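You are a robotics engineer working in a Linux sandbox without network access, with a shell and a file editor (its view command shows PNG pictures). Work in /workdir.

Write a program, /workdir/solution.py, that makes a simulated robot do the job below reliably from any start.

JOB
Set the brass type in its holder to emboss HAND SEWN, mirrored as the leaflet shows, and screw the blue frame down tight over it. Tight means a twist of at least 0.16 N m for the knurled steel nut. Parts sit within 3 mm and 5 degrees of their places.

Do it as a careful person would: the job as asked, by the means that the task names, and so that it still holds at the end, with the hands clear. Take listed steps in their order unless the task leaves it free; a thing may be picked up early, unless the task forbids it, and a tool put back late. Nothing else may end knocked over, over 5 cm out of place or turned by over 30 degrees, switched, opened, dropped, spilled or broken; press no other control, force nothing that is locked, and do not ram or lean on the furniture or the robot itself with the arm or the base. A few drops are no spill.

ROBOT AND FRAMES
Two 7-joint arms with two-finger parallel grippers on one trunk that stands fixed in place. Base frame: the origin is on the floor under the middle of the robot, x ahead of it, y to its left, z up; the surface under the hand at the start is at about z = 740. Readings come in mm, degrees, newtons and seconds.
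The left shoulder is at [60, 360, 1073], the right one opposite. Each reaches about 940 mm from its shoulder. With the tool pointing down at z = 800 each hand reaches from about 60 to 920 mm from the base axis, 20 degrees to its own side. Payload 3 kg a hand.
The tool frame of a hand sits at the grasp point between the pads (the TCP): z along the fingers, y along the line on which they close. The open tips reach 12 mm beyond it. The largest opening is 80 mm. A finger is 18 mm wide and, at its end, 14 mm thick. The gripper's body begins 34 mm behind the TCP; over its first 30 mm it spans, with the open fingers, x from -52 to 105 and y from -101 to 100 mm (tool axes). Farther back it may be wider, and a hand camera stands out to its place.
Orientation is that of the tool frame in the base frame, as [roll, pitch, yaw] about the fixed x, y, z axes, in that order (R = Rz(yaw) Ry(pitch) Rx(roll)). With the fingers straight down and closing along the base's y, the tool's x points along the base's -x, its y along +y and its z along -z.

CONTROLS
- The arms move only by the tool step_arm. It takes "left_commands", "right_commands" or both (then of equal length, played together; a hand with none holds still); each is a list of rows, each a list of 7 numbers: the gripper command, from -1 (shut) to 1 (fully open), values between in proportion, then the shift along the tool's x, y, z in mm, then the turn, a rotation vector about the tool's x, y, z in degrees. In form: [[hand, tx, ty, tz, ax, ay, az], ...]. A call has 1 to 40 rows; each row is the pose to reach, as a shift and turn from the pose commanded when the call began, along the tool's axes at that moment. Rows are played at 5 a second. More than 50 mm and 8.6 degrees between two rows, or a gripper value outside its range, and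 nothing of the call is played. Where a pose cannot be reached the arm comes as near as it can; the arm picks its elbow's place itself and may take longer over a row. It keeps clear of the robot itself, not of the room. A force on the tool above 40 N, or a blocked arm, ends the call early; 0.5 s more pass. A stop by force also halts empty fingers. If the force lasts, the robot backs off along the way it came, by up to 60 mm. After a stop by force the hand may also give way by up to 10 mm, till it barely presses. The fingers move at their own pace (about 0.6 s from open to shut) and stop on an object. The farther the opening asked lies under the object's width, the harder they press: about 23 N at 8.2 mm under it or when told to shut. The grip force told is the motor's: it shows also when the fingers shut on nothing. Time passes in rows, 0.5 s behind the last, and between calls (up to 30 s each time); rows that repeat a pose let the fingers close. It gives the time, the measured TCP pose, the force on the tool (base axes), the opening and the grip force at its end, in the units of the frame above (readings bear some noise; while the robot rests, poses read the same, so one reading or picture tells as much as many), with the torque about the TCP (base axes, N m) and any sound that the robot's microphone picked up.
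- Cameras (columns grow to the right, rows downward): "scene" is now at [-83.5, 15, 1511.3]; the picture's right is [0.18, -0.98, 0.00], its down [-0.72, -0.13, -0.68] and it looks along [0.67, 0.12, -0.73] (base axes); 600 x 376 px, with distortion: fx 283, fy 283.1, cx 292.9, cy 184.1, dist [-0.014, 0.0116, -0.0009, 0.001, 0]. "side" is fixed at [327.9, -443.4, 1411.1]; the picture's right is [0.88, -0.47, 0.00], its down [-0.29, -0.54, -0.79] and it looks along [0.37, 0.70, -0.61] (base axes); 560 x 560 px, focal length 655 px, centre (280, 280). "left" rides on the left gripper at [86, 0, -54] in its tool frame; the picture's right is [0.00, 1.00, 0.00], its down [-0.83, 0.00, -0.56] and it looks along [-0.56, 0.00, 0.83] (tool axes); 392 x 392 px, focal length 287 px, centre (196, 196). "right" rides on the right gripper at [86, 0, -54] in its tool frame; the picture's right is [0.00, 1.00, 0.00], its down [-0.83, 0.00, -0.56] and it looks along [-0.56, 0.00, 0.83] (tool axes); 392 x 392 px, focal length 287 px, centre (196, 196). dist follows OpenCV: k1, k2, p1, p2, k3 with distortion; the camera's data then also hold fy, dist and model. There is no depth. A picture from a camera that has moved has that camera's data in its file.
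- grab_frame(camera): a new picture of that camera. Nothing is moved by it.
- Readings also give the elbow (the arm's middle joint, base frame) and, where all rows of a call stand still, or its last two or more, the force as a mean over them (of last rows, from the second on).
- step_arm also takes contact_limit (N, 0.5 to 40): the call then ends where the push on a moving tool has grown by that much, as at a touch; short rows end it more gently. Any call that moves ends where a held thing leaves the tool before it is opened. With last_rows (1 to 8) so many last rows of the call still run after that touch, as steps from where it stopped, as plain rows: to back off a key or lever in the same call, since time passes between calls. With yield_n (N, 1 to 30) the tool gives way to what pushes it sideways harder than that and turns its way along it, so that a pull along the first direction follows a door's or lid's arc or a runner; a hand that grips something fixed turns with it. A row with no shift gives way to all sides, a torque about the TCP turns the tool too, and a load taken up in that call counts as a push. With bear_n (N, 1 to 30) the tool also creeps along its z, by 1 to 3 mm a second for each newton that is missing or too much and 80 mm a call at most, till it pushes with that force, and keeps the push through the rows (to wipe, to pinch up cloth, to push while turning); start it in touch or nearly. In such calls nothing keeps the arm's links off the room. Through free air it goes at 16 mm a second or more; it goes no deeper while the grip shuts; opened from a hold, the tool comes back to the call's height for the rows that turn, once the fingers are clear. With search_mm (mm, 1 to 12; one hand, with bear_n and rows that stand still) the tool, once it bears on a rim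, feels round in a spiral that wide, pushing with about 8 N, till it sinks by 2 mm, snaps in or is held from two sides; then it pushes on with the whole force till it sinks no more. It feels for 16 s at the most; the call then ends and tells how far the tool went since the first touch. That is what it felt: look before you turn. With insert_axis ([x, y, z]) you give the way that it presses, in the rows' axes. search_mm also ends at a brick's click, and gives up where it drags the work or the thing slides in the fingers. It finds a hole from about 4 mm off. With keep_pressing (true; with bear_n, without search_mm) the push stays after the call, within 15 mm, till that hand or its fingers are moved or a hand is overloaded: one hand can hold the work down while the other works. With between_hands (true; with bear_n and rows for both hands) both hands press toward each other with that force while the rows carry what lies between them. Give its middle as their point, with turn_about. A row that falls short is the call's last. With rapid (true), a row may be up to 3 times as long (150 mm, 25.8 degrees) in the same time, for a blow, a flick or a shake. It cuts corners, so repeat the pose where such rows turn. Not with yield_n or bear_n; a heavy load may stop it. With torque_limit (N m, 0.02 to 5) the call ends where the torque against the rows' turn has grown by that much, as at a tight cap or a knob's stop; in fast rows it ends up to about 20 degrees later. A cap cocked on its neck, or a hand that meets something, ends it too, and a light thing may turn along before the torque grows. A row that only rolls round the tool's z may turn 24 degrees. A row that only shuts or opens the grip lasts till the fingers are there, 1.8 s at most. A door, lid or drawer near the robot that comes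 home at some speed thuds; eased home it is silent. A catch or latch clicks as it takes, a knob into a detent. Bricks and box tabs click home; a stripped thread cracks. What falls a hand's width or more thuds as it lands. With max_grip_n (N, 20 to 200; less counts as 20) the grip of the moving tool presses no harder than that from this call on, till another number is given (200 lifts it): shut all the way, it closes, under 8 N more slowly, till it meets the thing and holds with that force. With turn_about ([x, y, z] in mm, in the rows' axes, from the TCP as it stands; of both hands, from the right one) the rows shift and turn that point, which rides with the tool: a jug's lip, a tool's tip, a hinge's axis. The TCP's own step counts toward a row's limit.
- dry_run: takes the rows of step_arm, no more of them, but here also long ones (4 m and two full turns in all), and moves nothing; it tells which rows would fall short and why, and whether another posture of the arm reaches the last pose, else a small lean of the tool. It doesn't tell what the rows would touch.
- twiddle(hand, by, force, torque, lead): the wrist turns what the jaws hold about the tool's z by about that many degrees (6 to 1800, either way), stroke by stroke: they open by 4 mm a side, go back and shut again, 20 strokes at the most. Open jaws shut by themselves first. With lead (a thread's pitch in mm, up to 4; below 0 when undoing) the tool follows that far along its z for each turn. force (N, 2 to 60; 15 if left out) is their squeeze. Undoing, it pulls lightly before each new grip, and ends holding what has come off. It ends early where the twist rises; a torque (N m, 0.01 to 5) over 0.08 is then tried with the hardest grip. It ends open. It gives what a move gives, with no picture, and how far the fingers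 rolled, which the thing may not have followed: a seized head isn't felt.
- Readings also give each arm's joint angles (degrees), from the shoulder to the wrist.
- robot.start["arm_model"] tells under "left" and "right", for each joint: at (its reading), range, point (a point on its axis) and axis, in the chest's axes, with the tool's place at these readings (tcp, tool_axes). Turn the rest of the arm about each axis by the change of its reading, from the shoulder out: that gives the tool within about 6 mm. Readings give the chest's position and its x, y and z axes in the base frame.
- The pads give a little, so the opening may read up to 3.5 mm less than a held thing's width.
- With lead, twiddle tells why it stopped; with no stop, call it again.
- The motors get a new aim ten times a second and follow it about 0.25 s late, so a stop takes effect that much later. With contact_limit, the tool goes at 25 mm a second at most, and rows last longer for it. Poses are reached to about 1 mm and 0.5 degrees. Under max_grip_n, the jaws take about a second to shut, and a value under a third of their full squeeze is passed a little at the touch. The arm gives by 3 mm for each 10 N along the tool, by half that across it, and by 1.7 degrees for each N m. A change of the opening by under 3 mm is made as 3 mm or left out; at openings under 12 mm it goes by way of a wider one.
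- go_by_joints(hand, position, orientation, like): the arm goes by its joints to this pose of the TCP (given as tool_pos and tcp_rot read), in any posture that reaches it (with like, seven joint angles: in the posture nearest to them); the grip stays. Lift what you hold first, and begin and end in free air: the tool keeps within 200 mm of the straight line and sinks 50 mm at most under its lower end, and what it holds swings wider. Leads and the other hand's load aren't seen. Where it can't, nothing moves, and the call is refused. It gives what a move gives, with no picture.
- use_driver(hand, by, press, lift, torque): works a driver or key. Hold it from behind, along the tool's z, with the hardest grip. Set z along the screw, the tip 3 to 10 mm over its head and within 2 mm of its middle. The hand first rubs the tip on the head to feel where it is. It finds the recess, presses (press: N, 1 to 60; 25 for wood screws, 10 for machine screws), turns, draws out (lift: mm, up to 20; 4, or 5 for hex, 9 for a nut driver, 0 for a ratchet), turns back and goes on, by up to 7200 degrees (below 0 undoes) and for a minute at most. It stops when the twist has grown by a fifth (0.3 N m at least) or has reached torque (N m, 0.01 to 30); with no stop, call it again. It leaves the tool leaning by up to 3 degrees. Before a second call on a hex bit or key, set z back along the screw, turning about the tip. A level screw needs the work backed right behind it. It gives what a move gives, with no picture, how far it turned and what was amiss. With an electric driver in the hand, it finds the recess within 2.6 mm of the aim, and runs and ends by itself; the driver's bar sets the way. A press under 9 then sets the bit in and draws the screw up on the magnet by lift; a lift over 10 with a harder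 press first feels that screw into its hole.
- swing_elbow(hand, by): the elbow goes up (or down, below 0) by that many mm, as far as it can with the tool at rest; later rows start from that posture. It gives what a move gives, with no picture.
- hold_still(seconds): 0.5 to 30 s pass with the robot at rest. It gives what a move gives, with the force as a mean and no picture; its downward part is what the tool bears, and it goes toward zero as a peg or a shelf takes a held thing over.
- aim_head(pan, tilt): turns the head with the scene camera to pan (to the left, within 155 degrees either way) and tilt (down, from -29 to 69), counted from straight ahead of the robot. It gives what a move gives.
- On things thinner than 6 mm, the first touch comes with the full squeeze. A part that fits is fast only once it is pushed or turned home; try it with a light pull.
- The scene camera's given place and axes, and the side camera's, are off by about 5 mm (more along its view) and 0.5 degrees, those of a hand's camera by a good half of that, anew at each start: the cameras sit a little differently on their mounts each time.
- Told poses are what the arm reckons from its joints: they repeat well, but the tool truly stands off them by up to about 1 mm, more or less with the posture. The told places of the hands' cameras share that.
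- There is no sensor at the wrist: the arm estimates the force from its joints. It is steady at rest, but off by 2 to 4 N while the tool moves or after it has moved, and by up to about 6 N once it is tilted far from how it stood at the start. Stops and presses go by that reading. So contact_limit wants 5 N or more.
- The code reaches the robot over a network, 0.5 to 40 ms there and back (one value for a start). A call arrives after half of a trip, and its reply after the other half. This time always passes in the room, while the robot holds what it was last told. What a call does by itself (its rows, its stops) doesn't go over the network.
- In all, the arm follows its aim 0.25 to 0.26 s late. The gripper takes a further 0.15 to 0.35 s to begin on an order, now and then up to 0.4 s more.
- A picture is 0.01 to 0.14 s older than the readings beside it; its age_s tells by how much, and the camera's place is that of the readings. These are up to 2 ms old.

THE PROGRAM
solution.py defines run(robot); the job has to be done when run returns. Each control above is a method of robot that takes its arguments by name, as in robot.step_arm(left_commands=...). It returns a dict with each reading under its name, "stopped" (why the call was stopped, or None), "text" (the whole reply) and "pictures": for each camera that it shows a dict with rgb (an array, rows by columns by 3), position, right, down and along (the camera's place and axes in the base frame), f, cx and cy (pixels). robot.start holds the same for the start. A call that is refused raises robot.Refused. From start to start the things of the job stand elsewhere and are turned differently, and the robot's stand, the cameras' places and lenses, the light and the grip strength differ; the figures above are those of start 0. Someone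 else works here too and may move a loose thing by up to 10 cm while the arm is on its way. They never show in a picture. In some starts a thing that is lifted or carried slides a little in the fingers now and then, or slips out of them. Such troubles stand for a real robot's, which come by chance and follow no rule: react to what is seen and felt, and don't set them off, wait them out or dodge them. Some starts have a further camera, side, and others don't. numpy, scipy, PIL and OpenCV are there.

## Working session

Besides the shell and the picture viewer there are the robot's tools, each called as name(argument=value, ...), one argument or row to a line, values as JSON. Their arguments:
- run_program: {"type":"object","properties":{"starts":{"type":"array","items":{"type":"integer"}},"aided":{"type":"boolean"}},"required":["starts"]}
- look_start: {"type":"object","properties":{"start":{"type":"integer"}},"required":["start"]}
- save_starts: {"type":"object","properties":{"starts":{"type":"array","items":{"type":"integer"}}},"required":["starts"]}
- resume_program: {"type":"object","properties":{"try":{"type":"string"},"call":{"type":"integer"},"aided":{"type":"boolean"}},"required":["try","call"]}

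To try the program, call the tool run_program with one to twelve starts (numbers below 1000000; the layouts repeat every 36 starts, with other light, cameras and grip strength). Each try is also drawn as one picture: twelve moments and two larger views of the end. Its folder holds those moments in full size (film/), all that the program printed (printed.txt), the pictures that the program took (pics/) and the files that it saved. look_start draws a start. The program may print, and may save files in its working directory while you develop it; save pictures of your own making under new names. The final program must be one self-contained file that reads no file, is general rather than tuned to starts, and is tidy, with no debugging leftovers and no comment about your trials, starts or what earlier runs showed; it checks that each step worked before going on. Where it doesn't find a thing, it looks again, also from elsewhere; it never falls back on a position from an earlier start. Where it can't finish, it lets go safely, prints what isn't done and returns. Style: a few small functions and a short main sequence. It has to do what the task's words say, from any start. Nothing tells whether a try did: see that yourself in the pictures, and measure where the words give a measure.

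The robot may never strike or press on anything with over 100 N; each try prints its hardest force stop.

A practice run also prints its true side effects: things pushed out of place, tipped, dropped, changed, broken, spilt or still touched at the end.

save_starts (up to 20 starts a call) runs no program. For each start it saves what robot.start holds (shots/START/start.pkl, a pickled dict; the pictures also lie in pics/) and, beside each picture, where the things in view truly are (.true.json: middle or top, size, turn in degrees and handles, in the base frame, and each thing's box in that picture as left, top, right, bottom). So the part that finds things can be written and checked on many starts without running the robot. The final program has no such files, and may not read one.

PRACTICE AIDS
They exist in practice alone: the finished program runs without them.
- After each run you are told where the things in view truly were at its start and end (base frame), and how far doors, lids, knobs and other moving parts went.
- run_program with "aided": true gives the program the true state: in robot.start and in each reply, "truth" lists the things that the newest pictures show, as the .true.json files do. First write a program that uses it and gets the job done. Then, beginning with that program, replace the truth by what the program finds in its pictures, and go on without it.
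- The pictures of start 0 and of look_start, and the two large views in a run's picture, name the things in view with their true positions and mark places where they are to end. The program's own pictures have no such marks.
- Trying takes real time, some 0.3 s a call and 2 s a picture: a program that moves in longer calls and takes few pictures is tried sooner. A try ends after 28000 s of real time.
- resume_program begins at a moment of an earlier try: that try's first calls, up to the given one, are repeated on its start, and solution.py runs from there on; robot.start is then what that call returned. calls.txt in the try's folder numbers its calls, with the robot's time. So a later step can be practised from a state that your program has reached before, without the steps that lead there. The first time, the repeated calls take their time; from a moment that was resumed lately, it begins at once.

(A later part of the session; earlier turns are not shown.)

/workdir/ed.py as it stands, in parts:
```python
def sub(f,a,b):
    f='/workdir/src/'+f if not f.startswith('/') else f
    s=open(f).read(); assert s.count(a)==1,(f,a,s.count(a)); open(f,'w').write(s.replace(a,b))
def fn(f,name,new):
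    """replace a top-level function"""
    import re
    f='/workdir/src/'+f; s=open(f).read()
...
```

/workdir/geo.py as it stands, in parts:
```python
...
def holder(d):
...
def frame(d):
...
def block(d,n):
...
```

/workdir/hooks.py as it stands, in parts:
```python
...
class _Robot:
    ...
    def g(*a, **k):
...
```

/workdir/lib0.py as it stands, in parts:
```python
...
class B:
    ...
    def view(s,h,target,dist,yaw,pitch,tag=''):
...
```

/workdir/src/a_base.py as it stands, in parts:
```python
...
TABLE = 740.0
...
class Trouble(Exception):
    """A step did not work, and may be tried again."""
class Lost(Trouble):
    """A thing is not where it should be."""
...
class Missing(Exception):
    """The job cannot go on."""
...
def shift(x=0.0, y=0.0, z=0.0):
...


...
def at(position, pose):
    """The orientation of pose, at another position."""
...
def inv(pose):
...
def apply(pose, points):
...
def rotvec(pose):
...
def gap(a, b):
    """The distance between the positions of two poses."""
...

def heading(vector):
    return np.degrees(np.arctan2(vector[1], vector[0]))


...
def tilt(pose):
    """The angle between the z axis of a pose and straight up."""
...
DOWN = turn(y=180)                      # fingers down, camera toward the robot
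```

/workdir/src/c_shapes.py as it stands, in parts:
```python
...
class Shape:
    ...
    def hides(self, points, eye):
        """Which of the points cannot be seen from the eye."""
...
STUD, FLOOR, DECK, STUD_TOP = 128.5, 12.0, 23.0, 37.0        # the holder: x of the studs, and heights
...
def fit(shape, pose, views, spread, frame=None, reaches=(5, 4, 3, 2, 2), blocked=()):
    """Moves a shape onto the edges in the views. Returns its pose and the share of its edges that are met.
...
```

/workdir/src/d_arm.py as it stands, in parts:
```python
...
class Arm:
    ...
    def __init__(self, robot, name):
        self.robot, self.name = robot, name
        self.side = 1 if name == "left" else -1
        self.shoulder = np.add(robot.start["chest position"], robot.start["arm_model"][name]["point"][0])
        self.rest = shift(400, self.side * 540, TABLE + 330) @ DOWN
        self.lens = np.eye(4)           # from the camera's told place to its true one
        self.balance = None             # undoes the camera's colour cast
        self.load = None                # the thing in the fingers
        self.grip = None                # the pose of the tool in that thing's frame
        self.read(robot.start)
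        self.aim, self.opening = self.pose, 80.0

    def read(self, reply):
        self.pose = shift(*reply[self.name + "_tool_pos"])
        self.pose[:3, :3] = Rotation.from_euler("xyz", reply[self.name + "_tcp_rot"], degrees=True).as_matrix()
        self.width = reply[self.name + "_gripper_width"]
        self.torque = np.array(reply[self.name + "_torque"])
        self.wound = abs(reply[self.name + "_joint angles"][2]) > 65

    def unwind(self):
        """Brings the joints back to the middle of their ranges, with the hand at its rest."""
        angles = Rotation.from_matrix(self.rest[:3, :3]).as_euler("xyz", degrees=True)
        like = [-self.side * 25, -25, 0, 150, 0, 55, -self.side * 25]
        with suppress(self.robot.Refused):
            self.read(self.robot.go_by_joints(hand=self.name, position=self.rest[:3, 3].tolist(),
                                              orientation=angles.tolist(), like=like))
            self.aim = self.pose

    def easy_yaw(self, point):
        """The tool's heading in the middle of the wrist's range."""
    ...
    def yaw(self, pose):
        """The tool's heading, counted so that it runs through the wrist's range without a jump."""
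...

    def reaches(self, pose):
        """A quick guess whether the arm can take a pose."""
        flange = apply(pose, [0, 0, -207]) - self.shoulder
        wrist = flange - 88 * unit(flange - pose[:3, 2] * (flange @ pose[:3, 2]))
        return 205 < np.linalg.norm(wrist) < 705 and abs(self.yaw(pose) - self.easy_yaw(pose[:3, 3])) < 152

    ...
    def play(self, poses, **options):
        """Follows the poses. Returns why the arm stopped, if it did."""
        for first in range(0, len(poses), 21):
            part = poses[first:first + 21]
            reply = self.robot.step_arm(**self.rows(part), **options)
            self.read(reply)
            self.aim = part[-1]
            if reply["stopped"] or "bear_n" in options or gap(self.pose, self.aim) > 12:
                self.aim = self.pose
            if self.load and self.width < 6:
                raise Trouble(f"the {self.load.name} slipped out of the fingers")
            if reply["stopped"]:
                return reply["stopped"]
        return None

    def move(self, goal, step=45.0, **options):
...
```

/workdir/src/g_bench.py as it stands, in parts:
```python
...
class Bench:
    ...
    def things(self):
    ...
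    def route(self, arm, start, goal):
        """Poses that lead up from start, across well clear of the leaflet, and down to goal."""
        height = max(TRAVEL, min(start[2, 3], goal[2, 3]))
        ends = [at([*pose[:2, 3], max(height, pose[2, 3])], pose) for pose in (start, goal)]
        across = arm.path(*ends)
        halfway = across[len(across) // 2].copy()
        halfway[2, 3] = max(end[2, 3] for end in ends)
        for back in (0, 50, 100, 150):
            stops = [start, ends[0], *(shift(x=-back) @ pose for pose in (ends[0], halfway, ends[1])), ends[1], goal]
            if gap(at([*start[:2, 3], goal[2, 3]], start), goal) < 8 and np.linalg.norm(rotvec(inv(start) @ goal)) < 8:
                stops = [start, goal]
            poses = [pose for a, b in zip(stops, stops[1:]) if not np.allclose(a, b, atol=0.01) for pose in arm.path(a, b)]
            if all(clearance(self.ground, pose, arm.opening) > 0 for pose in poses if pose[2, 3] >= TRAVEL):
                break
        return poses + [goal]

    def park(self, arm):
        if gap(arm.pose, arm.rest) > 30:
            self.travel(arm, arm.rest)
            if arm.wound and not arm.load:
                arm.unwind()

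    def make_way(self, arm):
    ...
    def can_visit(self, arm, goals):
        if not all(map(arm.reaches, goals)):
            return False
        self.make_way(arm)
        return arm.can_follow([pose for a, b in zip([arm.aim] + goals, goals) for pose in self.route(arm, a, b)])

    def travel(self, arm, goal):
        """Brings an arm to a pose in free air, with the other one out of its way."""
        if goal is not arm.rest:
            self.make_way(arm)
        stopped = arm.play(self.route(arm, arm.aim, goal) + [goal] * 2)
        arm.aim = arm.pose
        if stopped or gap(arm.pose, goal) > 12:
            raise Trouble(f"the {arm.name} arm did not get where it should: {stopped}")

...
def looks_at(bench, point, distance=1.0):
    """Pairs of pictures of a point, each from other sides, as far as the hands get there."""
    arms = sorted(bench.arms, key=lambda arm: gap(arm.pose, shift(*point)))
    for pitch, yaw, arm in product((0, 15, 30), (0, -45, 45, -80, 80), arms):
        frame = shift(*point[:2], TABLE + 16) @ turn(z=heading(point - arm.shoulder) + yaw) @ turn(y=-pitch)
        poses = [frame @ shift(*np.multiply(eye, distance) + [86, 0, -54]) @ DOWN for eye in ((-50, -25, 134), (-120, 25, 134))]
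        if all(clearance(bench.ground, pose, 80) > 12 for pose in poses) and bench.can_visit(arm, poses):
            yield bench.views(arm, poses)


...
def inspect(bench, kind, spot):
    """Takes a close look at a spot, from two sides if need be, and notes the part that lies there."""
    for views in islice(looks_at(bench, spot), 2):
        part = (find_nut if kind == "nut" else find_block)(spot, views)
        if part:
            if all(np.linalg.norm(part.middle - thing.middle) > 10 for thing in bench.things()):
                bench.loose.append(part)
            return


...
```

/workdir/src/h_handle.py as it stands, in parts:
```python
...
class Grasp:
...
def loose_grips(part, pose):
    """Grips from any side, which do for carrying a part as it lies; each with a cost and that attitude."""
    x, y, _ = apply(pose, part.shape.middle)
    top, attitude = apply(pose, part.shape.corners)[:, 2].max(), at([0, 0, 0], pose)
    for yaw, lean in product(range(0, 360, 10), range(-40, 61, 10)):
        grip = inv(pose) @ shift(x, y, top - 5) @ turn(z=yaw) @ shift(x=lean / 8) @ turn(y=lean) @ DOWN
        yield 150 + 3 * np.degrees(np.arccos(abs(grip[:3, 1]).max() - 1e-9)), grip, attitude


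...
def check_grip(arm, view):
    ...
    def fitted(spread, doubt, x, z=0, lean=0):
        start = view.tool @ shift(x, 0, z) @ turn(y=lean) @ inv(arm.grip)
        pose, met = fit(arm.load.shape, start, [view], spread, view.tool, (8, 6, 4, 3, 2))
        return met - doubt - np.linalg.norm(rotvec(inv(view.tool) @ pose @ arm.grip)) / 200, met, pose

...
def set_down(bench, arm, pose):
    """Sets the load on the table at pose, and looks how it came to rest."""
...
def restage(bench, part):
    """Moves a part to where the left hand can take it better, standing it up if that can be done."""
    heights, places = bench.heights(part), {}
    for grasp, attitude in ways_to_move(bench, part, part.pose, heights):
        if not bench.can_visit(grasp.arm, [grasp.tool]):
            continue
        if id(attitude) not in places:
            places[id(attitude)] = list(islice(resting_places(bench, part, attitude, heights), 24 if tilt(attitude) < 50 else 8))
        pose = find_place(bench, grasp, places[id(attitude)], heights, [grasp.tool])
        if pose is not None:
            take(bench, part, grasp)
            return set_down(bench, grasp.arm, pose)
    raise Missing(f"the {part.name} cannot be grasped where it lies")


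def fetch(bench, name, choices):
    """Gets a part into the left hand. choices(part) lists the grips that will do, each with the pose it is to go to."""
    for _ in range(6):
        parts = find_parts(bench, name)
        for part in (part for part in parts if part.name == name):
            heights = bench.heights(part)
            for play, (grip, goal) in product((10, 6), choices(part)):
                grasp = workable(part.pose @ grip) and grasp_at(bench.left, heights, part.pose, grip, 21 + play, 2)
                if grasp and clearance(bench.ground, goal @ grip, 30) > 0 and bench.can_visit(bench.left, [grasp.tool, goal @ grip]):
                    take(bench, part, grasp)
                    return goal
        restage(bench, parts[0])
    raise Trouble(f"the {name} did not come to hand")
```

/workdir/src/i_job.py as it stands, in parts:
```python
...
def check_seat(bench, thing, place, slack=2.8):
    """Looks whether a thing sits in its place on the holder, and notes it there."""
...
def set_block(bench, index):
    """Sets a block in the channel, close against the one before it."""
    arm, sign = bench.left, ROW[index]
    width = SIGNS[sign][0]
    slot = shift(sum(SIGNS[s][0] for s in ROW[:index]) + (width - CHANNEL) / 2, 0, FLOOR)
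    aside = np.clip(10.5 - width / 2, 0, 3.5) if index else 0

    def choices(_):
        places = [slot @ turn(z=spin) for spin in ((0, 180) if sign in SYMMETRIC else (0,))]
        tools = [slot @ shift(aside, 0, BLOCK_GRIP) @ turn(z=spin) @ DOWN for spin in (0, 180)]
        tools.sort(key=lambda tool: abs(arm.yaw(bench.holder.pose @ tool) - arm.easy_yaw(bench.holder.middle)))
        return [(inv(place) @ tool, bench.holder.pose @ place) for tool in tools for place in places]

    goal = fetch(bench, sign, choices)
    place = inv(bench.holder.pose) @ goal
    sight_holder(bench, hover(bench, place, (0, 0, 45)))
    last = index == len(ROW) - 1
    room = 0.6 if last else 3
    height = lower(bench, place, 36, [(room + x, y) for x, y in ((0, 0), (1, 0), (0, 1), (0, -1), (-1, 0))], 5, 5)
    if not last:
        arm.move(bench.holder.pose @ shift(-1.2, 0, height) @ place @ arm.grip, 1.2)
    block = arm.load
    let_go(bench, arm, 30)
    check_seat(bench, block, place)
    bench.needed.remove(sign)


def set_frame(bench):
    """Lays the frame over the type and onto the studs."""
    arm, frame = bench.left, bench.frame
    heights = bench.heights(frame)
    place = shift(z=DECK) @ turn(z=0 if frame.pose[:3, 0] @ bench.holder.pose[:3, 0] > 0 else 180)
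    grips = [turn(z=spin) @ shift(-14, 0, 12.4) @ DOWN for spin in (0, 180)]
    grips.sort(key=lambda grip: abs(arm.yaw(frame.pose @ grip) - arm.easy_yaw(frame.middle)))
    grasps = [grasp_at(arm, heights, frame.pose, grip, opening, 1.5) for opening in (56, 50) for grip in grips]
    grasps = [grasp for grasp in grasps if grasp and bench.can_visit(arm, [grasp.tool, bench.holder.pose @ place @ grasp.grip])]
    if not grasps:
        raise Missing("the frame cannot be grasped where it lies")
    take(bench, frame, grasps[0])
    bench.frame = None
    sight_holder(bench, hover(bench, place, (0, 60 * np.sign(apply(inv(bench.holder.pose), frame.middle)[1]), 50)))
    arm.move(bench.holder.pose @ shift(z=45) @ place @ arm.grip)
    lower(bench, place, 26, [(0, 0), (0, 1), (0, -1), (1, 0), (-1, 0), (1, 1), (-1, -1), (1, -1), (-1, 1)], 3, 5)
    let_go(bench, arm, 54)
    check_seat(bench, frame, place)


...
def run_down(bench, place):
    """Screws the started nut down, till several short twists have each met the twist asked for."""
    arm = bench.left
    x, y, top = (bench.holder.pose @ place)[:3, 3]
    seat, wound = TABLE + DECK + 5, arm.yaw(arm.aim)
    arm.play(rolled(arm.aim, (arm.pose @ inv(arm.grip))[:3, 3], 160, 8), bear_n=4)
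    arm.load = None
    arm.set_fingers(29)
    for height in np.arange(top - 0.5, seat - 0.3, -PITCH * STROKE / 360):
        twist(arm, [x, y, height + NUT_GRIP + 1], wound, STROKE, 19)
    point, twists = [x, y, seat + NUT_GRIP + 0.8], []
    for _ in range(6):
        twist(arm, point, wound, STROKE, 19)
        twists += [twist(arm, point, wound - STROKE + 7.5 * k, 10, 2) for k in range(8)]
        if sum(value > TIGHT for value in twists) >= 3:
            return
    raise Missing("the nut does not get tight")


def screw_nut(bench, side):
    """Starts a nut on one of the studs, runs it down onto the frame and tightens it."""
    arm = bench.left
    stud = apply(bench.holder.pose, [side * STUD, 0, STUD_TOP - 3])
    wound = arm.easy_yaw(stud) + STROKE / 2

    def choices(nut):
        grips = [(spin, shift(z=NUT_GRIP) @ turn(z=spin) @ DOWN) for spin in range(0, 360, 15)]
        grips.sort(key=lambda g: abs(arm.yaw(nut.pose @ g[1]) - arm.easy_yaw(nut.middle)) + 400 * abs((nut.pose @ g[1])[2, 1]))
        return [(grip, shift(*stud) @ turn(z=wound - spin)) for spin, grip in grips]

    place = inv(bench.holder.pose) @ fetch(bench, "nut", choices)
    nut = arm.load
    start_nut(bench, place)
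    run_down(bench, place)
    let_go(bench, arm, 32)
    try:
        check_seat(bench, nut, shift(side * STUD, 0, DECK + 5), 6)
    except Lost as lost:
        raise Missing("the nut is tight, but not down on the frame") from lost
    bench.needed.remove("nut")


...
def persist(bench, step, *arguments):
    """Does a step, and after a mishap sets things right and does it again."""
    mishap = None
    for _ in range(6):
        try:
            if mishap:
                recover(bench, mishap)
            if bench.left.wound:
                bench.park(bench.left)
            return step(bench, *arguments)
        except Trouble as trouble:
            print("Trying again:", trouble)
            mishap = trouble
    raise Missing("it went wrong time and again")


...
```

```bash
cd /workdir && cat src/e_find.py src/f_parts.py; cat build.sh hooks.py ed.py t8.py sm.py
```

```text
# ---------------------------------------------------------------- finding things

@dataclass(eq=False)
class Thing:
    name: str                           # a sign, UNREAD, "nut", "frame", "holder" or "leaflet"
    shape: Shape
    pose: np.ndarray

    @property
    def middle(self):
        return apply(self.pose, self.shape.middle)


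def find_patch(colour, inner, outer, height):
    """The pose at which a map is best filled within the box inner, and best left free from there out to outer."""
    colour = np.float32(np.nan_to_num(colour, nan=0.3))[::2, ::2]
    half = int(outer[:, 0].max() / CELL / 2) + 4
    cells = grid(*[np.arange(-half, half + 1) * CELL * 2] * 2, [0])
    colour, best = cv2.copyMakeBorder(colour, *[half] * 4, cv2.BORDER_CONSTANT), (-1, None)
    for yaw in range(-180, 0, 2):
        local = apply(turn(z=-yaw), cells)
        inside, around = [((local >= part.min(0)) & (local <= part.max(0))).all(1) for part in (inner, outer)]
        around &= ~inside
        pattern = np.float32(inside / inside.sum() - around / around.sum()).reshape(2 * half + 1, -1)
        _, score, _, (column, row) = cv2.minMaxLoc(cv2.filter2D(colour, -1, pattern)[half:-half, half:-half])
        if score > best[0]:
            best = score, shift(*MAP[2 * row, 2 * column] + [0, 0, height]) @ turn(z=yaw)
    return best[1]


def settle(name, shape, pose, views):
    met, pose = seek(shape, pose, views)
    if met < 0.12:
        raise Trouble(f"the {name} is not to be seen")
    return Thing(name, shape, pose)


def find_holder(views):
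    pose = find_patch(chart(views, "grey", DECK), box(287, 50, -1, 1), box(315, 100, -1, 1), 0)
    handle = [sum(v.sample(v.wood, apply(pose, grid([-4, 0, 4], side * np.arange(70, 115, 3), [18]))[None]).sum()
                  for v in views) for side in (1, -1)]
    return settle("holder", HOLDER, pose @ turn(z=180 * np.argmax(handle)), views)


def find_frame(views, height=14):
    pose = find_patch(chart(views, "blue", height + 4), box(285, 44, -1, 1), box(315, 80, -1, 1), height)
    return settle("frame", FRAME, pose, views)


def find_fallen_frame(views):
    """The frame on its rest, on the table or on the holder, level or not."""
    blue = [find_patch(chart(views, "blue", z + 4), box(285, 44, -1, 1), box(315, 80, -1, 1), z) for z in (0, 14, DECK, STUD_TOP)]
    level = [seek(FRAME, pose, views) for pose in blue]
    starts = [pose @ turn(x=roll) for _, pose in level for roll in (-15, 0, 15)]
    loose = [fit(FRAME, pose, views, (5, 5, 5, 4, 4, 4), reaches=(8, 6, 4, 3, 2, 2))[::-1] for pose in starts]
    met, pose = best_of([(met + 0.05, pose) for met, pose in level] + loose)
    if met < 0.3:
        raise Trouble("the frame is not to be seen")
    return Thing("frame", FRAME, pose)


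def find_leaflet(views):
    pose = find_patch(chart(views, "grey", 0), box(420, 30, -1, 1, y=15), box(460, 60, -1, 1), 0)
    return settle("leaflet", LEAFLET, pose, views)

# The width of each sign's block, and its outlines as it prints, in tenths of a mm.
SIGNS = {
    "diamond": (14.0, "0,66 48,0 0,-66 -48,0"),
    "blank": (12.0, ""),
    "A": (19.1, "19,78 75,-78 42,-78 28,-39 -28,-39 -42,-78 -75,-78 -19,78; 0,46 -18,-12 18,-12"),
    "B": (18.0, "-69,78 20,78 56,60 60,28 42,4 64,-14 70,-40 54,-68 24,-78 -69,-78; "
                "34,-22 16,-10 -34,-10 -34,-51 22,-51 34,-40; 26,42 12,52 -34,52 -34,16 12,16 25,25"),
    "D": (17.7, "-69,78 5,78 47,60 69,15 67,-26 52,-55 16,-78 -69,-78; -35,50 7,50 33,25 33,-22 7,-51 -35,-51"),
    "E": (15.6, "-63,78 57,78 57,51 -28,51 -28,15 51,15 51,-12 -28,-12 -28,-50 63,-50 63,-78 -63,-78"),
    "H": (17.2, "-66,78 -33,78 -33,16 33,16 33,78 66,78 66,-78 33,-78 33,-13 -33,-13 -33,-78 -66,-78"),
    "M": (20.0, "-79,78 -32,78 0,-30 32,78 79,78 79,-78 48,-78 48,30 12,-78 -12,-78 -48,30 -48,-78 -79,-78"),
    "N": (16.4, "66,78 66,-78 26,-78 -35,35 -35,-78 -66,-78 -66,78 -26,78 35,-35 35,78"),
    "S": (16.0, "34,74 52,61 60,47 59,39 32,34 18,50 -4,54 -20,50 -28,36 -25,28 -14,20 40,7 55,-3 66,-27 61,-54 46,-69 "
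                "19,-78 -25,-77 -44,-70 -61,-55 -66,-35 -36,-31 -17,-51 10,-53 30,-43 32,-30 17,-17 -32,-5 -51,7 -61,28 "
                "-56,55 -43,69 -22,77 3,79"),
    "T": (15.2, "-67,78 67,78 67,50 17,50 17,-78 -17,-78 -17,50 -67,50"),
    "W": (25.0, "105,78 66,-78 26,-78 0,35 -26,-78 -66,-78 -105,78 -72,78 -46,-36 -18,78 18,78 46,-36 72,78"),
}
UNREAD = "unread"
BLOCKS = {sign: block_shape(width, 26 if sign == "blank" else 29) for sign, (width, _) in SIGNS.items()}
FACE = grid(np.arange(-14, 14.1, 0.25), np.arange(-11, 11.1, 0.25), [32]).reshape(113, 89, 3)


def draw_sign(width, outlines):
    """The mirrored sign as FACE samples it."""
    half = int(width * 2 - 3)
    picture = np.zeros(((2 * half + 1) * 5, 75 * 5), np.uint8)
    corners = [np.int32([corner.split(",") for corner in outline.split()]) for outline in outlines.split(";")]
    cv2.fillPoly(picture, [np.int32(c[:, ::-1] * [2, -2] + [187, half * 5 + 2]) for c in corners], 255)
    return cv2.GaussianBlur(np.float32(cv2.resize(picture, None, fx=0.2, fy=0.2, interpolation=cv2.INTER_AREA)), (0, 0), 1.2)


GLYPHS = {sign: draw_sign(*data) for sign, data in SIGNS.items() if sign != "blank"}


def read_sign(pose, views):
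    """How well the best sign matches the block's face, that sign, and the pose turned to suit it."""
    facing = np.array([unit(v.camera[:3, 3] - apply(pose, [0, 0, 30])) @ pose[:3, 2] for v in views])
    weights = np.clip(facing - 0.35, 0, 1) ** 2
    readings = [(0.0, UNREAD, pose)]
    for turned in (pose, pose @ turn(z=180)) if weights.any() else ():
        faces = [v.sample(v.tone[..., 0], apply(turned, FACE)) for v in views]
        for sign, glyph in GLYPHS.items():
            edge = (len(FACE) - len(glyph)) // 2 - 7
            matches = [cv2.matchTemplate(face[edge:len(FACE) - edge], glyph, cv2.TM_CCOEFF_NORMED).max() for face in faces]
            readings.append((np.average(matches, weights=weights), sign, turned))
    return best_of(readings)


def meet(views, points):
    """Where the lines from the cameras through a point each come closest."""
    rays = [unit(point - view.camera[:3, 3]) for view, point in zip(views, points)]
    across = [1.001 * np.eye(3) - np.outer(ray, ray) for ray in rays]
    return np.linalg.solve(sum(across), sum(a @ point for a, point in zip(across, points)))


def cover_best(shape, pose, views, scores):
    """Shifts a shape to where its outline covers the most of a score in each view. Returns that sum and the pose."""
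    middle, total, places = apply(pose, shape.middle), 0, []
    for view, score in zip(views, scores):
        scale = view.focus / apply(inv(view.camera), middle)[2]
        half, play, pixel = int(28 * scale), int(8 * scale), view.project(middle)
        outline = np.zeros((2 * half + 1, 2 * half + 1), np.float32)
        for body in shape.bodies:
            paint(outline, view.project(apply(pose, body)) - pixel + half, 1)
        window = cv2.getRectSubPix(score, (2 * (half + play) + 1,) * 2, tuple(pixel))
        _, best, _, offset = cv2.minMaxLoc(cv2.matchTemplate(window, outline, cv2.TM_CCORR))
        places.append(middle + view.camera[:3, :2] @ np.subtract(offset, play) / scale)
        total += best / scale ** 2
    return total, shift(*meet(views, places) - middle) @ pose


RESTS = np.array([(0, 0, 1), (0, 0, -1), (1, 0, 0), (-1, 0, 0), (0, 0.985, -0.174), (0, -0.985, -0.174)])


def lay_down(shape, pose):
    """The pose in which a part comes to rest on its nearest side, on the table or on a tray."""
    up = pose[:3, :3] @ RESTS[np.argmax(RESTS @ pose[2, :3])]
    middle = shift(*apply(pose, shape.middle))
    pose = middle @ turn(*unit(np.cross(up, [0, 0, 1])) * np.degrees(np.arccos(min(up[2], 1)))) @ inv(middle) @ pose
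    lowest = apply(pose, shape.corners)[:, 2].min() - TABLE - 0.3
    return shift(z=(TRAY if lowest > TRAY / 2 else 0) - lowest) @ pose


def fit_part(name, pose, views):
    """Fits a block or nut, flat on its support unless leaning suits clearly better. Returns its match, name and pose."""
    shape = NUT if name == "nut" else BLOCKS[name]
    pose, met = fit(shape, pose, views, (5, 5, 5, 6, 6, 10), shift(*apply(pose, shape.middle)), (6, 5, 4, 3, 2, 2))
    flat, met_flat = fit(shape, lay_down(shape, pose), views, (5, 5, 0.15, 0.01, 0.01, 10), reaches=(4, 3, 2, 2))
    if tilt(pose @ inv(flat)) < 4 and gap(pose, flat) < 4:
        met_flat = max(met, met_flat)
    return best_of([(met, name, pose), (met_flat + 0.06, name, flat)])


def brass_middle(spot, views):
    """The middle of the brass that all views show near a spot."""
    points = grid(*[np.arange(-24, 25, 3)] * 2, np.arange(2, 46, 3))
    for _ in range(3):
        near = points + [*spot[:2], TABLE]
        brass = np.prod([v.sample(v.brass, near[None])[0] for v in views], 0) * (np.hypot(*points[:, :2].T) < 24)
        if brass.sum() < 60:
            return None
        spot = brass @ near / brass.sum()
    return spot


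def find_block(spot, views):
    """The type block near a spot, standing, leaning or lying; None if there is none."""
    middle = brass_middle(spot, views)
    if middle is None:
        return None
    scores = [np.float32(2.0 * v.brass + v.dark - 1) * v.free for v in views]
    attitudes = [(turn(x=0), 180), (turn(x=180), 180)] + [(t, 360) for t in (turn(y=90), turn(x=100), turn(x=25), turn(y=25))]
    poses = [shift(*middle) @ turn(z=yaw) @ attitude @ shift(z=-14) for attitude, span in attitudes for yaw in range(0, span, 18)]
    guesses = [best_of((*cover_best(BLOCKS[s], pose, views, scores), s) for s in ("blank", "E", "A", "W")) for pose in poses]
    fits = [fit_part(sign, pose, views) for _, pose, sign in ranked(guesses)[:14]]
    fits = [best_of(fit_part(s, pose, views) for s in ("blank", "diamond", "S", "D", "M", "W")) for *_, pose in ranked(fits)[:3]]
    fits += [(met + 0.15, sign, pose) for match, sign, turned in (read_sign(pose, views) for *_, pose in fits)
             if match > 0.7 and tilt(turned) < 50 for met, _, pose in [fit_part(sign, turned, views)]]
    met, sign, pose = best_of(fits)
    match, read, turned = read_sign(pose, views)
    if met < 0.5:
        return None
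    if match > 0.7 and tilt(pose) < 50:
        return Thing(read, BLOCKS[read], turned)
    return Thing("blank" if sign == "blank" and tilt(pose) < 50 else UNREAD, BLOCKS[sign], pose)


def nut_marks(view, points):
    """How much darker each point is than a ring of steel round it."""
    steel = np.where(cv2.dilate(np.uint8(view.grey), np.ones((3, 3))) * view.free > 0, view.light, 0)
    ring = np.min([view.sample(steel, points + offset) for offset in circle(6, 0, count=8)[1:]], 0)
    return (ring - view.sample(np.where(view.free > 0, view.light, 9), points)) * (ring > np.log(75))


def find_nut(spot, views):
    """The nut near a spot, flat or leaning; None if there is none."""
    points = grid(*[np.arange(-22, 22.1, 0.5)] * 2, [15]).reshape(89, 89, 3) + [*spot[:2], TABLE]
    marks = [cv2.GaussianBlur(np.maximum(nut_marks(v, points), 0), (0, 0), 2) for v in views]
    holes = [points[np.unravel_index(mark.argmax(), mark.shape)] for mark in marks]
    attitudes = [turn()] + [turn(z=yaw) @ turn(x=40) for yaw in range(0, 360, 30)]
    met, _, pose = best_of(fit_part("nut", shift(*hole) @ attitude @ shift(z=-11), views)
                           for hole, attitude in product([meet(views, holes), *holes], attitudes))
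    return Thing("nut", NUT, pose) if met > 0.5 else None


def find_spots(views):
    """Places at which the views show brass, and places at which they show something like a nut."""
    brass = cv2.GaussianBlur(np.nan_to_num(chart(views, "brass", 16)), (0, 0), 7 / CELL)
    steel = np.max([nut_marks(view, MAP + [0, 0, 13]) for view in views], 0)
    return [("block", spot) for spot in peaks(brass, 0.3, 28)] + [("nut", spot) for spot in peaks(steel, 0.25, 20)]
cd /workdir; cat src/a_base.py src/b_view.py src/c_shapes.py src/d_arm.py src/e_find.py src/f_parts.py src/g_bench.py src/h_handle.py src/i_job.py | sed 's/^# -------/\n&/' | cat -s > /dev/null
python3 - "$@" <<'P'
import sys,glob,re
s='\n'.join(open(f).read() for f in sorted(glob.glob('src/*.py')))
s=re.sub(r'\n{4,}','\n\n\n',s)
for f in sys.argv[1:]: s+=open(f).read()
open('solution.py','w').write(s); compile(s,'solution.py','exec')
P


# ======== development hooks
import pickle as _pk, time as _time, traceback as _tb, builtins as _bi
np.set_printoptions(precision=1, suppress=True, linewidth=200)
_LOG = open('log.txt', 'w'); _PICS = []; _S = dict(t=0, n=0, truth=[], depth=0)
def _log(*a): _bi.print('%6.1f #%d' % (_S['t'], _S['n']), ' ' * _S['depth'], *a, file=_LOG, flush=True)
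def print(*a): _bi.print(*a); _log('PRINT', *a)
def _fmt(x):
    if isinstance(x, np.ndarray) and x.shape == (4, 4): return '<%s y%.1f t%.1f>' % (x[:3, 3] - [0, 0, TABLE * (x[2, 3] > 500)], heading(x[:, 0]), tilt(x))
    if isinstance(x, Thing): return x.name + _fmt(x.pose)
    if isinstance(x, Grasp): return 'G(%s %s o%.0f)' % (x.arm.name, _fmt(x.tool), x.opening)
    if isinstance(x, (Arm,)): return x.name
    if isinstance(x, (Bench, View, Shape)) or callable(x): return ''
    if isinstance(x, (list, tuple)): return '(' + ' '.join(_fmt(y) for y in x[:4]) + ')'
    if isinstance(x, float): return '%.2f' % x
    if isinstance(x, np.ndarray) and x.ndim > 1: return ''
    return str(x)
class _Robot:
    def __init__(s, r): s._r = r; s.start = r.start; s.Refused = r.Refused
    def __getattr__(s, k):
        def f(**kw):
            try: r = getattr(s._r, k)(**kw)
            except s.Refused as e: _log('REFUSED', k, e); raise
            finally: _S['n'] += 1
            _S['t'] = r.get('time', _S['t']); _S['r'] = r if 'left_tool_pos' in r else _S.get('r')
            if k == 'grab_frame': _S['pic'] = r['pictures'][kw['camera']]; _S['truth'] = r.get('truth', [])
            if k == 'dry_run' and 'fall short' in r['text']: _log('dry:', r['text'].split('(')[-1][:110] if 0 else r['text'][r['text'].find('('):][:130].replace('\n', ' '))
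            if k == 'go_by_joints': _log('UNWIND', kw['hand'], np.array(r[kw['hand'] + '_tool_pos']), np.round(r[kw['hand'] + '_joint angles']), r['stopped'])
            if k == 'step_arm':
                h = 'left' if 'left_commands' in kw else 'right'; o = {a: b for a, b in kw.items() if 'commands' not in a}
                _log('.', h[0], len(kw[h + '_commands']), o or '', np.array(r[h + '_tool_pos']), 'F', np.array(r[h + '_contact_force']), 'Tz', r[h + '_torque'][2], 'w', r[h + '_gripper_width'], r[h + '_grasp_force'], 'j', np.round(r[h + '_joint angles']).astype(int), (r['stopped'] or '')[:130], r.get('sound', ''))
            return r
        return f
def _wrap(name, result=True):
    f = globals()[name]
    def g(*a, **k):
        _log(name, *[_fmt(x) for x in a]); _S['depth'] += 1
        try: r = f(*a, **k)
        finally: _S['depth'] -= 1
        if r is not None and result: _log(name, '->', _fmt(r))
        return r
    globals()[name] = g
for _n in 'survey inspect find_block find_nut look_over restage take set_down check_grip hover lower check_seat set_block set_frame screw_nut start_nut recover find_holder find_frame find_leaflet twist put_aside'.split(): _wrap(_n)
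_fit = fit
def fit(shape, pose, views, spread, *a, **k):
    r = _fit(shape, pose, views, spread, *a, **k)
    if len(views) == 1 and _PICS:
        near = [t for t in _S['truth'] if np.linalg.norm(np.array(t['centre']) - apply(r[0], shape.middle)) < 12]
        _log('  fit', _fmt(r[0]), 'met %.2f' % r[1], 'moved', (inv(pose) @ r[0])[:3, 3], rotvec(inv(pose) @ r[0]), [(t['name'][:8], t['centre'], t['yaw'], t['tilt']) for t in near])
        _PICS[-1]['fits'].append((shape.points, r[0]))
    return r
import zlib as _zl, base64 as _b64
_RESUME = None; _persist = persist; _STEP = [0]
def _shape_name(s):
    return next(k for k, v in {**BLOCKS, 'HOLDER': HOLDER, 'FRAME': FRAME, 'NUT': NUT, 'LEAFLET': LEAFLET}.items() if v is s)
def _pack(x):
    if isinstance(x, Thing): return dict(_thing=(x.name, _shape_name(x.shape), x.pose))
    if isinstance(x, (list, tuple)): return type(x)(_pack(y) for y in x)
    return x
def _unpack(x):
    if isinstance(x, dict): n, s, p = x['_thing']; return Thing(n, BLOCKS.get(s) or globals()[s], p)
    if isinstance(x, (list, tuple)): return type(x)(_unpack(y) for y in x)
    return x
def persist(bench, *a):
    k = _STEP[0]; _STEP[0] += 1
    if _RESUME:
        st = _pk.loads(_zl.decompress(_b64.b64decode(_RESUME)))
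        if k < st['step']: return
        if k == st['step']:
            _S['n'] = st['n']; vars(bench).update({a: _unpack(b) for a, b in st['bench'].items()})
            for arm, d in zip(bench.arms, st['arms']): vars(arm).update(d)
    st = dict(step=k, n=_S['n'], bench={a: _pack(b) for a, b in vars(bench).items() if a not in ('left', 'right', 'arms', 'outlooks')},
              arms=[{a: b for a, b in vars(arm).items() if a not in ('robot', 'load')} for arm in bench.arms])
    open('state%d.z' % k, 'wb').write(_zl.compress(_pk.dumps(st)))
    return _persist(bench, *a)
_look = Arm.look
def _lk(self):
    v = _look(self); _PICS.append(dict(_S['pic'], tcp=self.pose, w=self.width, arm=self.name, lens=self.lens, truth=_S['truth'], fits=[], t=_S['t'], n=_S['n'])); _log('pic', len(_PICS) - 1, *[(t['centre'], t['yaw'], t['tilt']) for t in _S['truth'] if 'nut' in t['name'] and np.linalg.norm(np.array(t['centre']) - self.pose[:3, 3]) < 20]); return v
Arm.look = _lk
_run = run
def run(robot):
    t0 = _time.process_time()
    try: _run(_Robot(robot))
    except Exception: _log(_tb.format_exc()); _bi.print(_tb.format_exc()[-700:])
    _bi.print('t', _S['t'], 'calls', _S['n'], 'pics', len(_PICS), 'cpu', round(_time.process_time() - t0))
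    for p in _PICS: p['rgb'] = cv2.imencode('.png', p['rgb'])[1]
    _pk.dump(_PICS, open('pics.pkl', 'wb'))
def sub(f,a,b):
    f='/workdir/src/'+f if not f.startswith('/') else f
    s=open(f).read(); assert s.count(a)==1,(f,a,s.count(a)); open(f,'w').write(s.replace(a,b))
def fn(f,name,new):
    """replace a top-level function"""
    import re
    f='/workdir/src/'+f; s=open(f).read()
    m=re.search(r'^def %s\(.*?(?=^\S|\Z)'%name,s,re.S|re.M); assert m,name
    open(f,'w').write(s[:m.start()]+(new.strip('\n')+'\n\n\n' if new else '')+s[m.end():])
"""offline planner test: parts at hard places"""
import pickle,glob,zlib,sys,time
from types import SimpleNamespace as NS
for f in sorted(glob.glob('src/*.py')): exec(compile(open(f).read(),f,'exec'))
np.set_printoptions(precision=1,suppress=True,linewidth=170)
def unpack(x):
    if isinstance(x, dict): n, s, p = x['_thing']; return Thing(n, BLOCKS.get(s) or globals()[s], p)
    if isinstance(x, (list, tuple)): return type(x)(unpack(y) for y in x)
    return x
def bench_of(run,step):
    st=pickle.loads(zlib.decompress(open(f'{run}/state{step}.z','rb').read()))
    b=Bench(NS(start=pickle.load(open('shots/1/start.pkl','rb'))))
    vars(b).update({a:unpack(v) for a,v in st['bench'].items()})
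    for arm,d in zip(b.arms,st['arms']): vars(arm).update(d)
    def ok(arm,pose):
        flange = apply(pose, [0, 0, -207]) - arm.shoulder
        wrist = flange - 88 * unit(flange - pose[:3, 2] * (flange @ pose[:3, 2]))
        return np.linalg.norm(wrist)<675 and arm.reaches(pose)
    def cv(arm,goals): b.n+=1; return all(ok(arm,g) for g in goals)
    b.can_visit=cv; b.n=0
    return b
LOG=[]
def take(b,part,g): LOG.append(g)
def set_down(b,arm,pose): LOG.append(pose)
def trial(b,part):
    LOG.clear(); b.n=0; t=time.time()
    try: restage(b,part)
    except Missing: return 'FAIL n%d'%b.n
    g,p=LOG
    return '%s tilt %.0f skew %.0f open %.0f z%.0f -> %s t%.0f  n%d %.1fs'%(g.arm.name,tilt(g.tool@DOWN),np.degrees(np.arccos(abs(g.grip[:3,1]).max()-1e-9)),g.opening,g.tool[2,3]-740,p[:3,3],tilt(p),b.n,time.time()-t)
if __name__=='__main__':
  for s,k,nm in ((92,5,'unread'),(72,14,'nut'),(77,14,'nut')):
    b=bench_of(f'runs/019_start{s}',k)
    for p in b.loose:
        if p.name==nm: print(s,p.name,p.middle,round(tilt(p.pose)),trial(b,p))
  rng=np.random.default_rng(0)
  for s in (76,92,77):
    b=bench_of(f'runs/019_start{s}',5)
    for i in range(16):
        nm=rng.choice(['nut','D','blank','W']); sh=NUT if nm=='nut' else BLOCKS[nm]
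        att=turn() if nm=='nut' else (ATTITUDES+[turn(x=180)])[rng.integers(6)]
        pos=apply(b.leaflet.pose,[rng.uniform(-220,220),-rng.uniform(20,45),0])
        if min(np.linalg.norm((t.middle-pos)[:2]) for t in b.loose)<45 or b.heights(None)[int(pos[0]-150)-18:int(pos[0]-150)+5,int(pos[1]+600)-18:int(pos[1]+600)+18].max()>0: continue
        pose=turn(z=rng.uniform(0,360))@att; pose=shift(*pos-apply(pose,sh.middle)*[1,1,0]-[0,0,apply(pose,sh.corners)[:,2].min()-.3])@pose
        p=Thing(nm,sh,pose); b.loose.append(p); print(s,nm,p.middle,round(tilt(pose)),trial(b,p)); b.loose.pop()
"""summary of dev runs"""
import sys,re
for d in sys.argv[1:]:
    L=open(d+'/log.txt').read().split('\n')
    tw=[float(l.split()[-1]) for l in L if 'twist ->' in l]
    cnt=lambda s:sum(s in l for l in L)
    print('==',d,'t',[l for l in L if l.strip()][-1].split()[0],'restage',cnt(' restage  '),'dry',cnt('dry:'),'40N',cnt('passed its limit'),'twists',len(tw),'last8',tw[-8:])
    for l in L:
        if re.search('PRINT|REFUSED|Error|passed its limit|left the|thud|blocked',l): print('   ',re.sub(r' j \[.*?\]','',l)[:210])
```

```bash
cd /workdir && cp -r src src_bak_021 && cat > e1.py <<'E'
from ed import *
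# --- arms
sub('d_arm.py', 'shift(400, self.side * 540, TABLE + 330) @ DOWN', 'shift(620, self.side * 580, TABLE + 340) @ DOWN')
sub('d_arm.py', '["_joint angles"][2]) > 65'.replace('["_joint angles"]','[self.name + "_joint angles"]'), '[self.name + "_joint angles"][2]) > 45')
sub('d_arm.py', '''        like = [-self.side * 25, -25, 0, 150, 0, 55, -self.side * 25]
''', '')
sub('d_arm.py', 'orientation=angles.tolist(), like=like))', 'orientation=angles.tolist(), like=[-20, 15, 0, 100, 0, 65, -20]))')
sub('d_arm.py', '''    def reaches(self, pose):''', '''    def strain(self, pose):
        """How far a pose turns the wrist from the middle of its range."""
        return abs(self.yaw(pose) - self.easy_yaw(pose[:3, 3]))

    def reaches(self, pose):''')
sub('d_arm.py', '< 705 and abs(self.yaw(pose) - self.easy_yaw(pose[:3, 3])) < 152', '< 714 and self.strain(pose) < 145')
sub('d_arm.py', '''            self.aim = part[-1]
            if reply["stopped"] or "bear_n" in options or gap(self.pose, self.aim) > 12:
                self.aim = self.pose
''', '''            short = gap(self.pose, part[-1]) > 12 or swing(self.pose, part[-1]) > 8
            stopped = reply["stopped"] or ("it fell short" if short else None)
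            self.aim = self.pose if stopped or "bear_n" in options else part[-1]
''')
sub('d_arm.py', '''            if reply["stopped"]:
                return reply["stopped"]
''', '''            if stopped:
                return stopped
''')
sub('a_base.py', '''def heading(vector):''', '''def swing(a, b):
    """The angle between the orientations of two poses."""
    return np.linalg.norm(rotvec(inv(a) @ b))


def heading(vector):''')
sub('g_bench.py', 'np.linalg.norm(rotvec(inv(start) @ goal)) < 8', 'swing(start, goal) < 8')
sub('h_handle.py', 'np.linalg.norm(rotvec(inv(view.tool) @ pose @ arm.grip)) / 200', 'swing(view.tool, pose @ arm.grip) / 200')
sub('g_bench.py', '''        if gap(arm.pose, arm.rest) > 30:
            self.travel(arm, arm.rest)
            if arm.wound and not arm.load:
                arm.unwind()
''', '''        """Brings an arm to its rest; by its joints from high up, where it cannot follow the straight way."""
        if gap(arm.pose, arm.rest) < 30 and not arm.wound:
            return
        if arm.play(self.route(arm, arm.aim, arm.rest)):
            arm.move(at([*arm.pose[:2, 3], arm.rest[2, 3]], arm.pose))
        if arm.pose[2, 3] < TABLE + 250:
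            raise Trouble(f"the {arm.name} arm does not get to its rest")
        arm.unwind()
''')
sub('g_bench.py', '''        self.make_way(arm)
        return arm.can_follow''', '''        self.make_way(arm)
        if arm.wound:
            self.park(arm)
        return arm.can_follow''')
sub('g_bench.py', '''        if goal is not arm.rest:
            self.make_way(arm)
''', '''        self.make_way(arm)
''')
sub('g_bench.py', '''        if stopped or gap(arm.pose, goal) > 12:
''', '''        if stopped:
''')
# --- looking
sub('g_bench.py', '''        poses = [frame @ shift(*np.multiply(eye, distance) + [86, 0, -54]) @ DOWN for eye in ((-50, -25, 134), (-120, 25, 134))]
''', '''        eyes = np.array([(-50, -25, 134), (-120, 25, 134)]) * (distance + pitch / 120)
        poses = [frame @ shift(*eye + [86, 0, -54]) @ DOWN for eye in eyes]
''')
sub('g_bench.py', '''            if all(np.linalg.norm(part.middle - thing.middle) > 10 for thing in bench.things()):
''', '''            if not any(thing.covers(part.middle) for thing in bench.things()):
''')
sub('e_find.py', '''        return apply(self.pose, self.shape.middle)
''', '''        return apply(self.pose, self.shape.middle)

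    def covers(self, point):
        """Whether a point lies within this thing or under it."""
        point, above = apply(inv(self.pose), [point, point + [0, 0, 100]])
        return self.shape.hides(point[None], above)[0]
''')
sub('h_handle.py', 'shift(x=lean / 8)', 'shift(x=lean / 6)')
# --- fetch
sub('h_handle.py', '''standing it up if that can be done."""''', '''standing it up if that can be done.

    Returns whether there was a way to do so.
    """''')
sub('h_handle.py', '''            return set_down(bench, grasp.arm, pose)
    raise Missing(f"the {part.name} cannot be grasped where it lies")
''', '''            set_down(bench, grasp.arm, pose)
            return True
    return False
''')
sub('h_handle.py', '''        restage(bench, parts[0])
''', '''        if not any(restage(bench, part) for part in parts):
            raise Lost(parts[0], f"the {name} cannot be grasped where it seems to lie")
''')
# --- job
fn('i_job.py', 'check_seat', '''
def seated(bench, thing, place, slack=2.8):
    """Whether a thing sits in its place on the holder, by one picture or else by two. If so, it is noted there."""
    arm, goal, views = bench.left, bench.holder.pose @ place, []
    others = [(t.shape, t.pose) for t in bench.things()]
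    for pose in (arm.aim, shift(z=10) @ arm.aim @ shift(x=-15, y=30)):
        views += bench.views(arm, [pose])
        fits = [fit(thing.shape, goal, views, (2, 2, 2, lean, lean, 2), reaches=(7, 5, 4, 3, 2), blocked=others) for lean in (0.3, 2)]
        thing.pose, met = fits[0] if fits[0][1] > fits[1][1] - 0.06 else fits[1]
        if met > 0.35 and gap(thing.pose, goal) < slack and tilt(thing.pose) < 5:
            bench.fitted.append((thing, place))
            return True
    return False
''')
sub('i_job.py', '''    def choices(_):''', '''    def choices(block):''')
sub('i_job.py', '''        tools.sort(key=lambda tool: abs(arm.yaw(bench.holder.pose @ tool) - arm.easy_yaw(bench.holder.middle)))
        return [(inv(place) @ tool, bench.holder.pose @ place) for tool in tools for place in places]
''', '''        pairs = [(inv(place) @ tool, bench.holder.pose @ place) for tool in tools for place in places]
        return sorted(pairs, key=lambda pair: max(arm.strain(block.pose @ pair[0]), arm.strain(pair[1] @ pair[0])))
''')
sub('i_job.py', '''    check_seat(bench, block, place)
''', '''    if not seated(bench, block, place):
        bench.loose.append(block)
        raise Trouble(f"the {sign} does not sit in its place")
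''')
sub('i_job.py', '''    check_seat(bench, frame, place)
''', '''    if not seated(bench, frame, place):
        raise Lost(frame, "the frame does not sit in its place")
''')
sub('i_job.py', '''    try:
        check_seat(bench, nut, shift(side * STUD, 0, DECK + 5), 6)
    except Lost as lost:
        raise Missing("the nut is tight, but not down on the frame") from lost
''', '''    if not seated(bench, nut, shift(side * STUD, 0, DECK + 5), 6):
        raise Missing("the nut is tight, but not down on the frame")
''')
sub('i_job.py', 'abs(arm.yaw(frame.pose @ grip) - arm.easy_yaw(frame.middle))', 'arm.strain(frame.pose @ grip)')
sub('i_job.py', 'abs(arm.yaw(nut.pose @ g[1]) - arm.easy_yaw(nut.middle))', 'arm.strain(nut.pose @ g[1])')
sub('i_job.py', '''    for _ in range(6):
        try:''', '''    for _ in range(12):
        try:''')
sub('i_job.py', '''            if bench.left.wound:
                bench.park(bench.left)
''', '')
E
python3 e1.py && grep -n "def views" -A8 src/g_bench.py; grep -n "PRINT\|restage\|find_block ->\|look_over\|recover" runs/021_start151/log.txt | cut -c1-170 | tail -32
```

```text
110:    def views(self, arm, poses):
111-        views = []
112-        for pose in poses:
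113-            arm.opening = SHUT if arm.load else 80.0
114-            self.travel(arm, pose)
115-            views.append(arm.look())
116-        return views
117-
118-
644: 277.4 #197  PRINT Trying again: the blank slipped out of the fingers
645: 277.4 #197  recover  the blank slipped out of the fingers
648: 280.2 #199   look_over  [397.6 276.7 835.1]
654: 290.1 #205   look_over -> ( )
662: 294.9 #210    find_block -> unread<[377.5 269.1   6. ] y38.8 t90.0>
663: 294.9 #210   restage  unread<[377.5 269.1   6. ] y38.8 t90.0>
676: 316.0 #221  PRINT Trying again: the unread slipped out of the fingers
677: 316.0 #221  recover  the unread slipped out of the fingers
680: 318.9 #223   look_over  [360.1 198.7 836.7]
685: 323.2 #228   look_over -> ( )
693: 328.0 #233    find_block -> unread<[361.6 213.4   6.1] y106.8 t90.0>
694: 328.0 #233   restage  unread<[361.6 213.4   6.1] y106.8 t90.0>
719: 365.1 #255      find_block -> blank<[392.7   4.3  -0.1] y55.6 t0.0>
728: 376.5 #261  PRINT Trying again: the blank slipped out of the fingers
729: 376.5 #261  recover  the blank slipped out of the fingers
732: 379.1 #263   look_over  [418.1  19.  835.7]
737: 384.7 #268   look_over -> ( )
745: 389.6 #273    find_block -> unread<[444.7  -9.6   6. ] y-53.9 t90.0>
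746: 389.6 #273   restage  unread<[444.7  -9.6   6. ] y-53.9 t90.0>
767: 422.7 #291      find_block -> blank<[393.3   4.7  -0.2] y173.8 t0.0>
777: 435.4 #298  PRINT Trying again: the blank slipped out of the fingers
778: 435.4 #298  recover  the blank slipped out of the fingers
781: 438.3 #300   look_over  [409.9  15.2 836.4]
786: 445.0 #305   look_over -> ( )
796: 459.9 #312    find_block -> blank<[396.5   9.8  -0.2] y168.4 t0.0>
1083: 575.2 #386  PRINT Trying again: the diamond slipped out of the fingers
1084: 575.2 #386  recover  the diamond slipped out of the fingers
1087: 578.0 #388   look_over  [598.2  31.7 836.1]
1092: 582.4 #393   look_over -> ( )
1100: 587.4 #398    find_block -> unread<[606.9  15.2   7.1] y-11.7 t90.0>
1101: 587.4 #398   restage  unread<[606.9  15.2   7.1] y-11.7 t90.0>
1102: 587.4 #398  PRINT Stopped, as the unread cannot be grasped where it lies. Not done: block 11 (diamond), the frame, the first nut, the second nut
```

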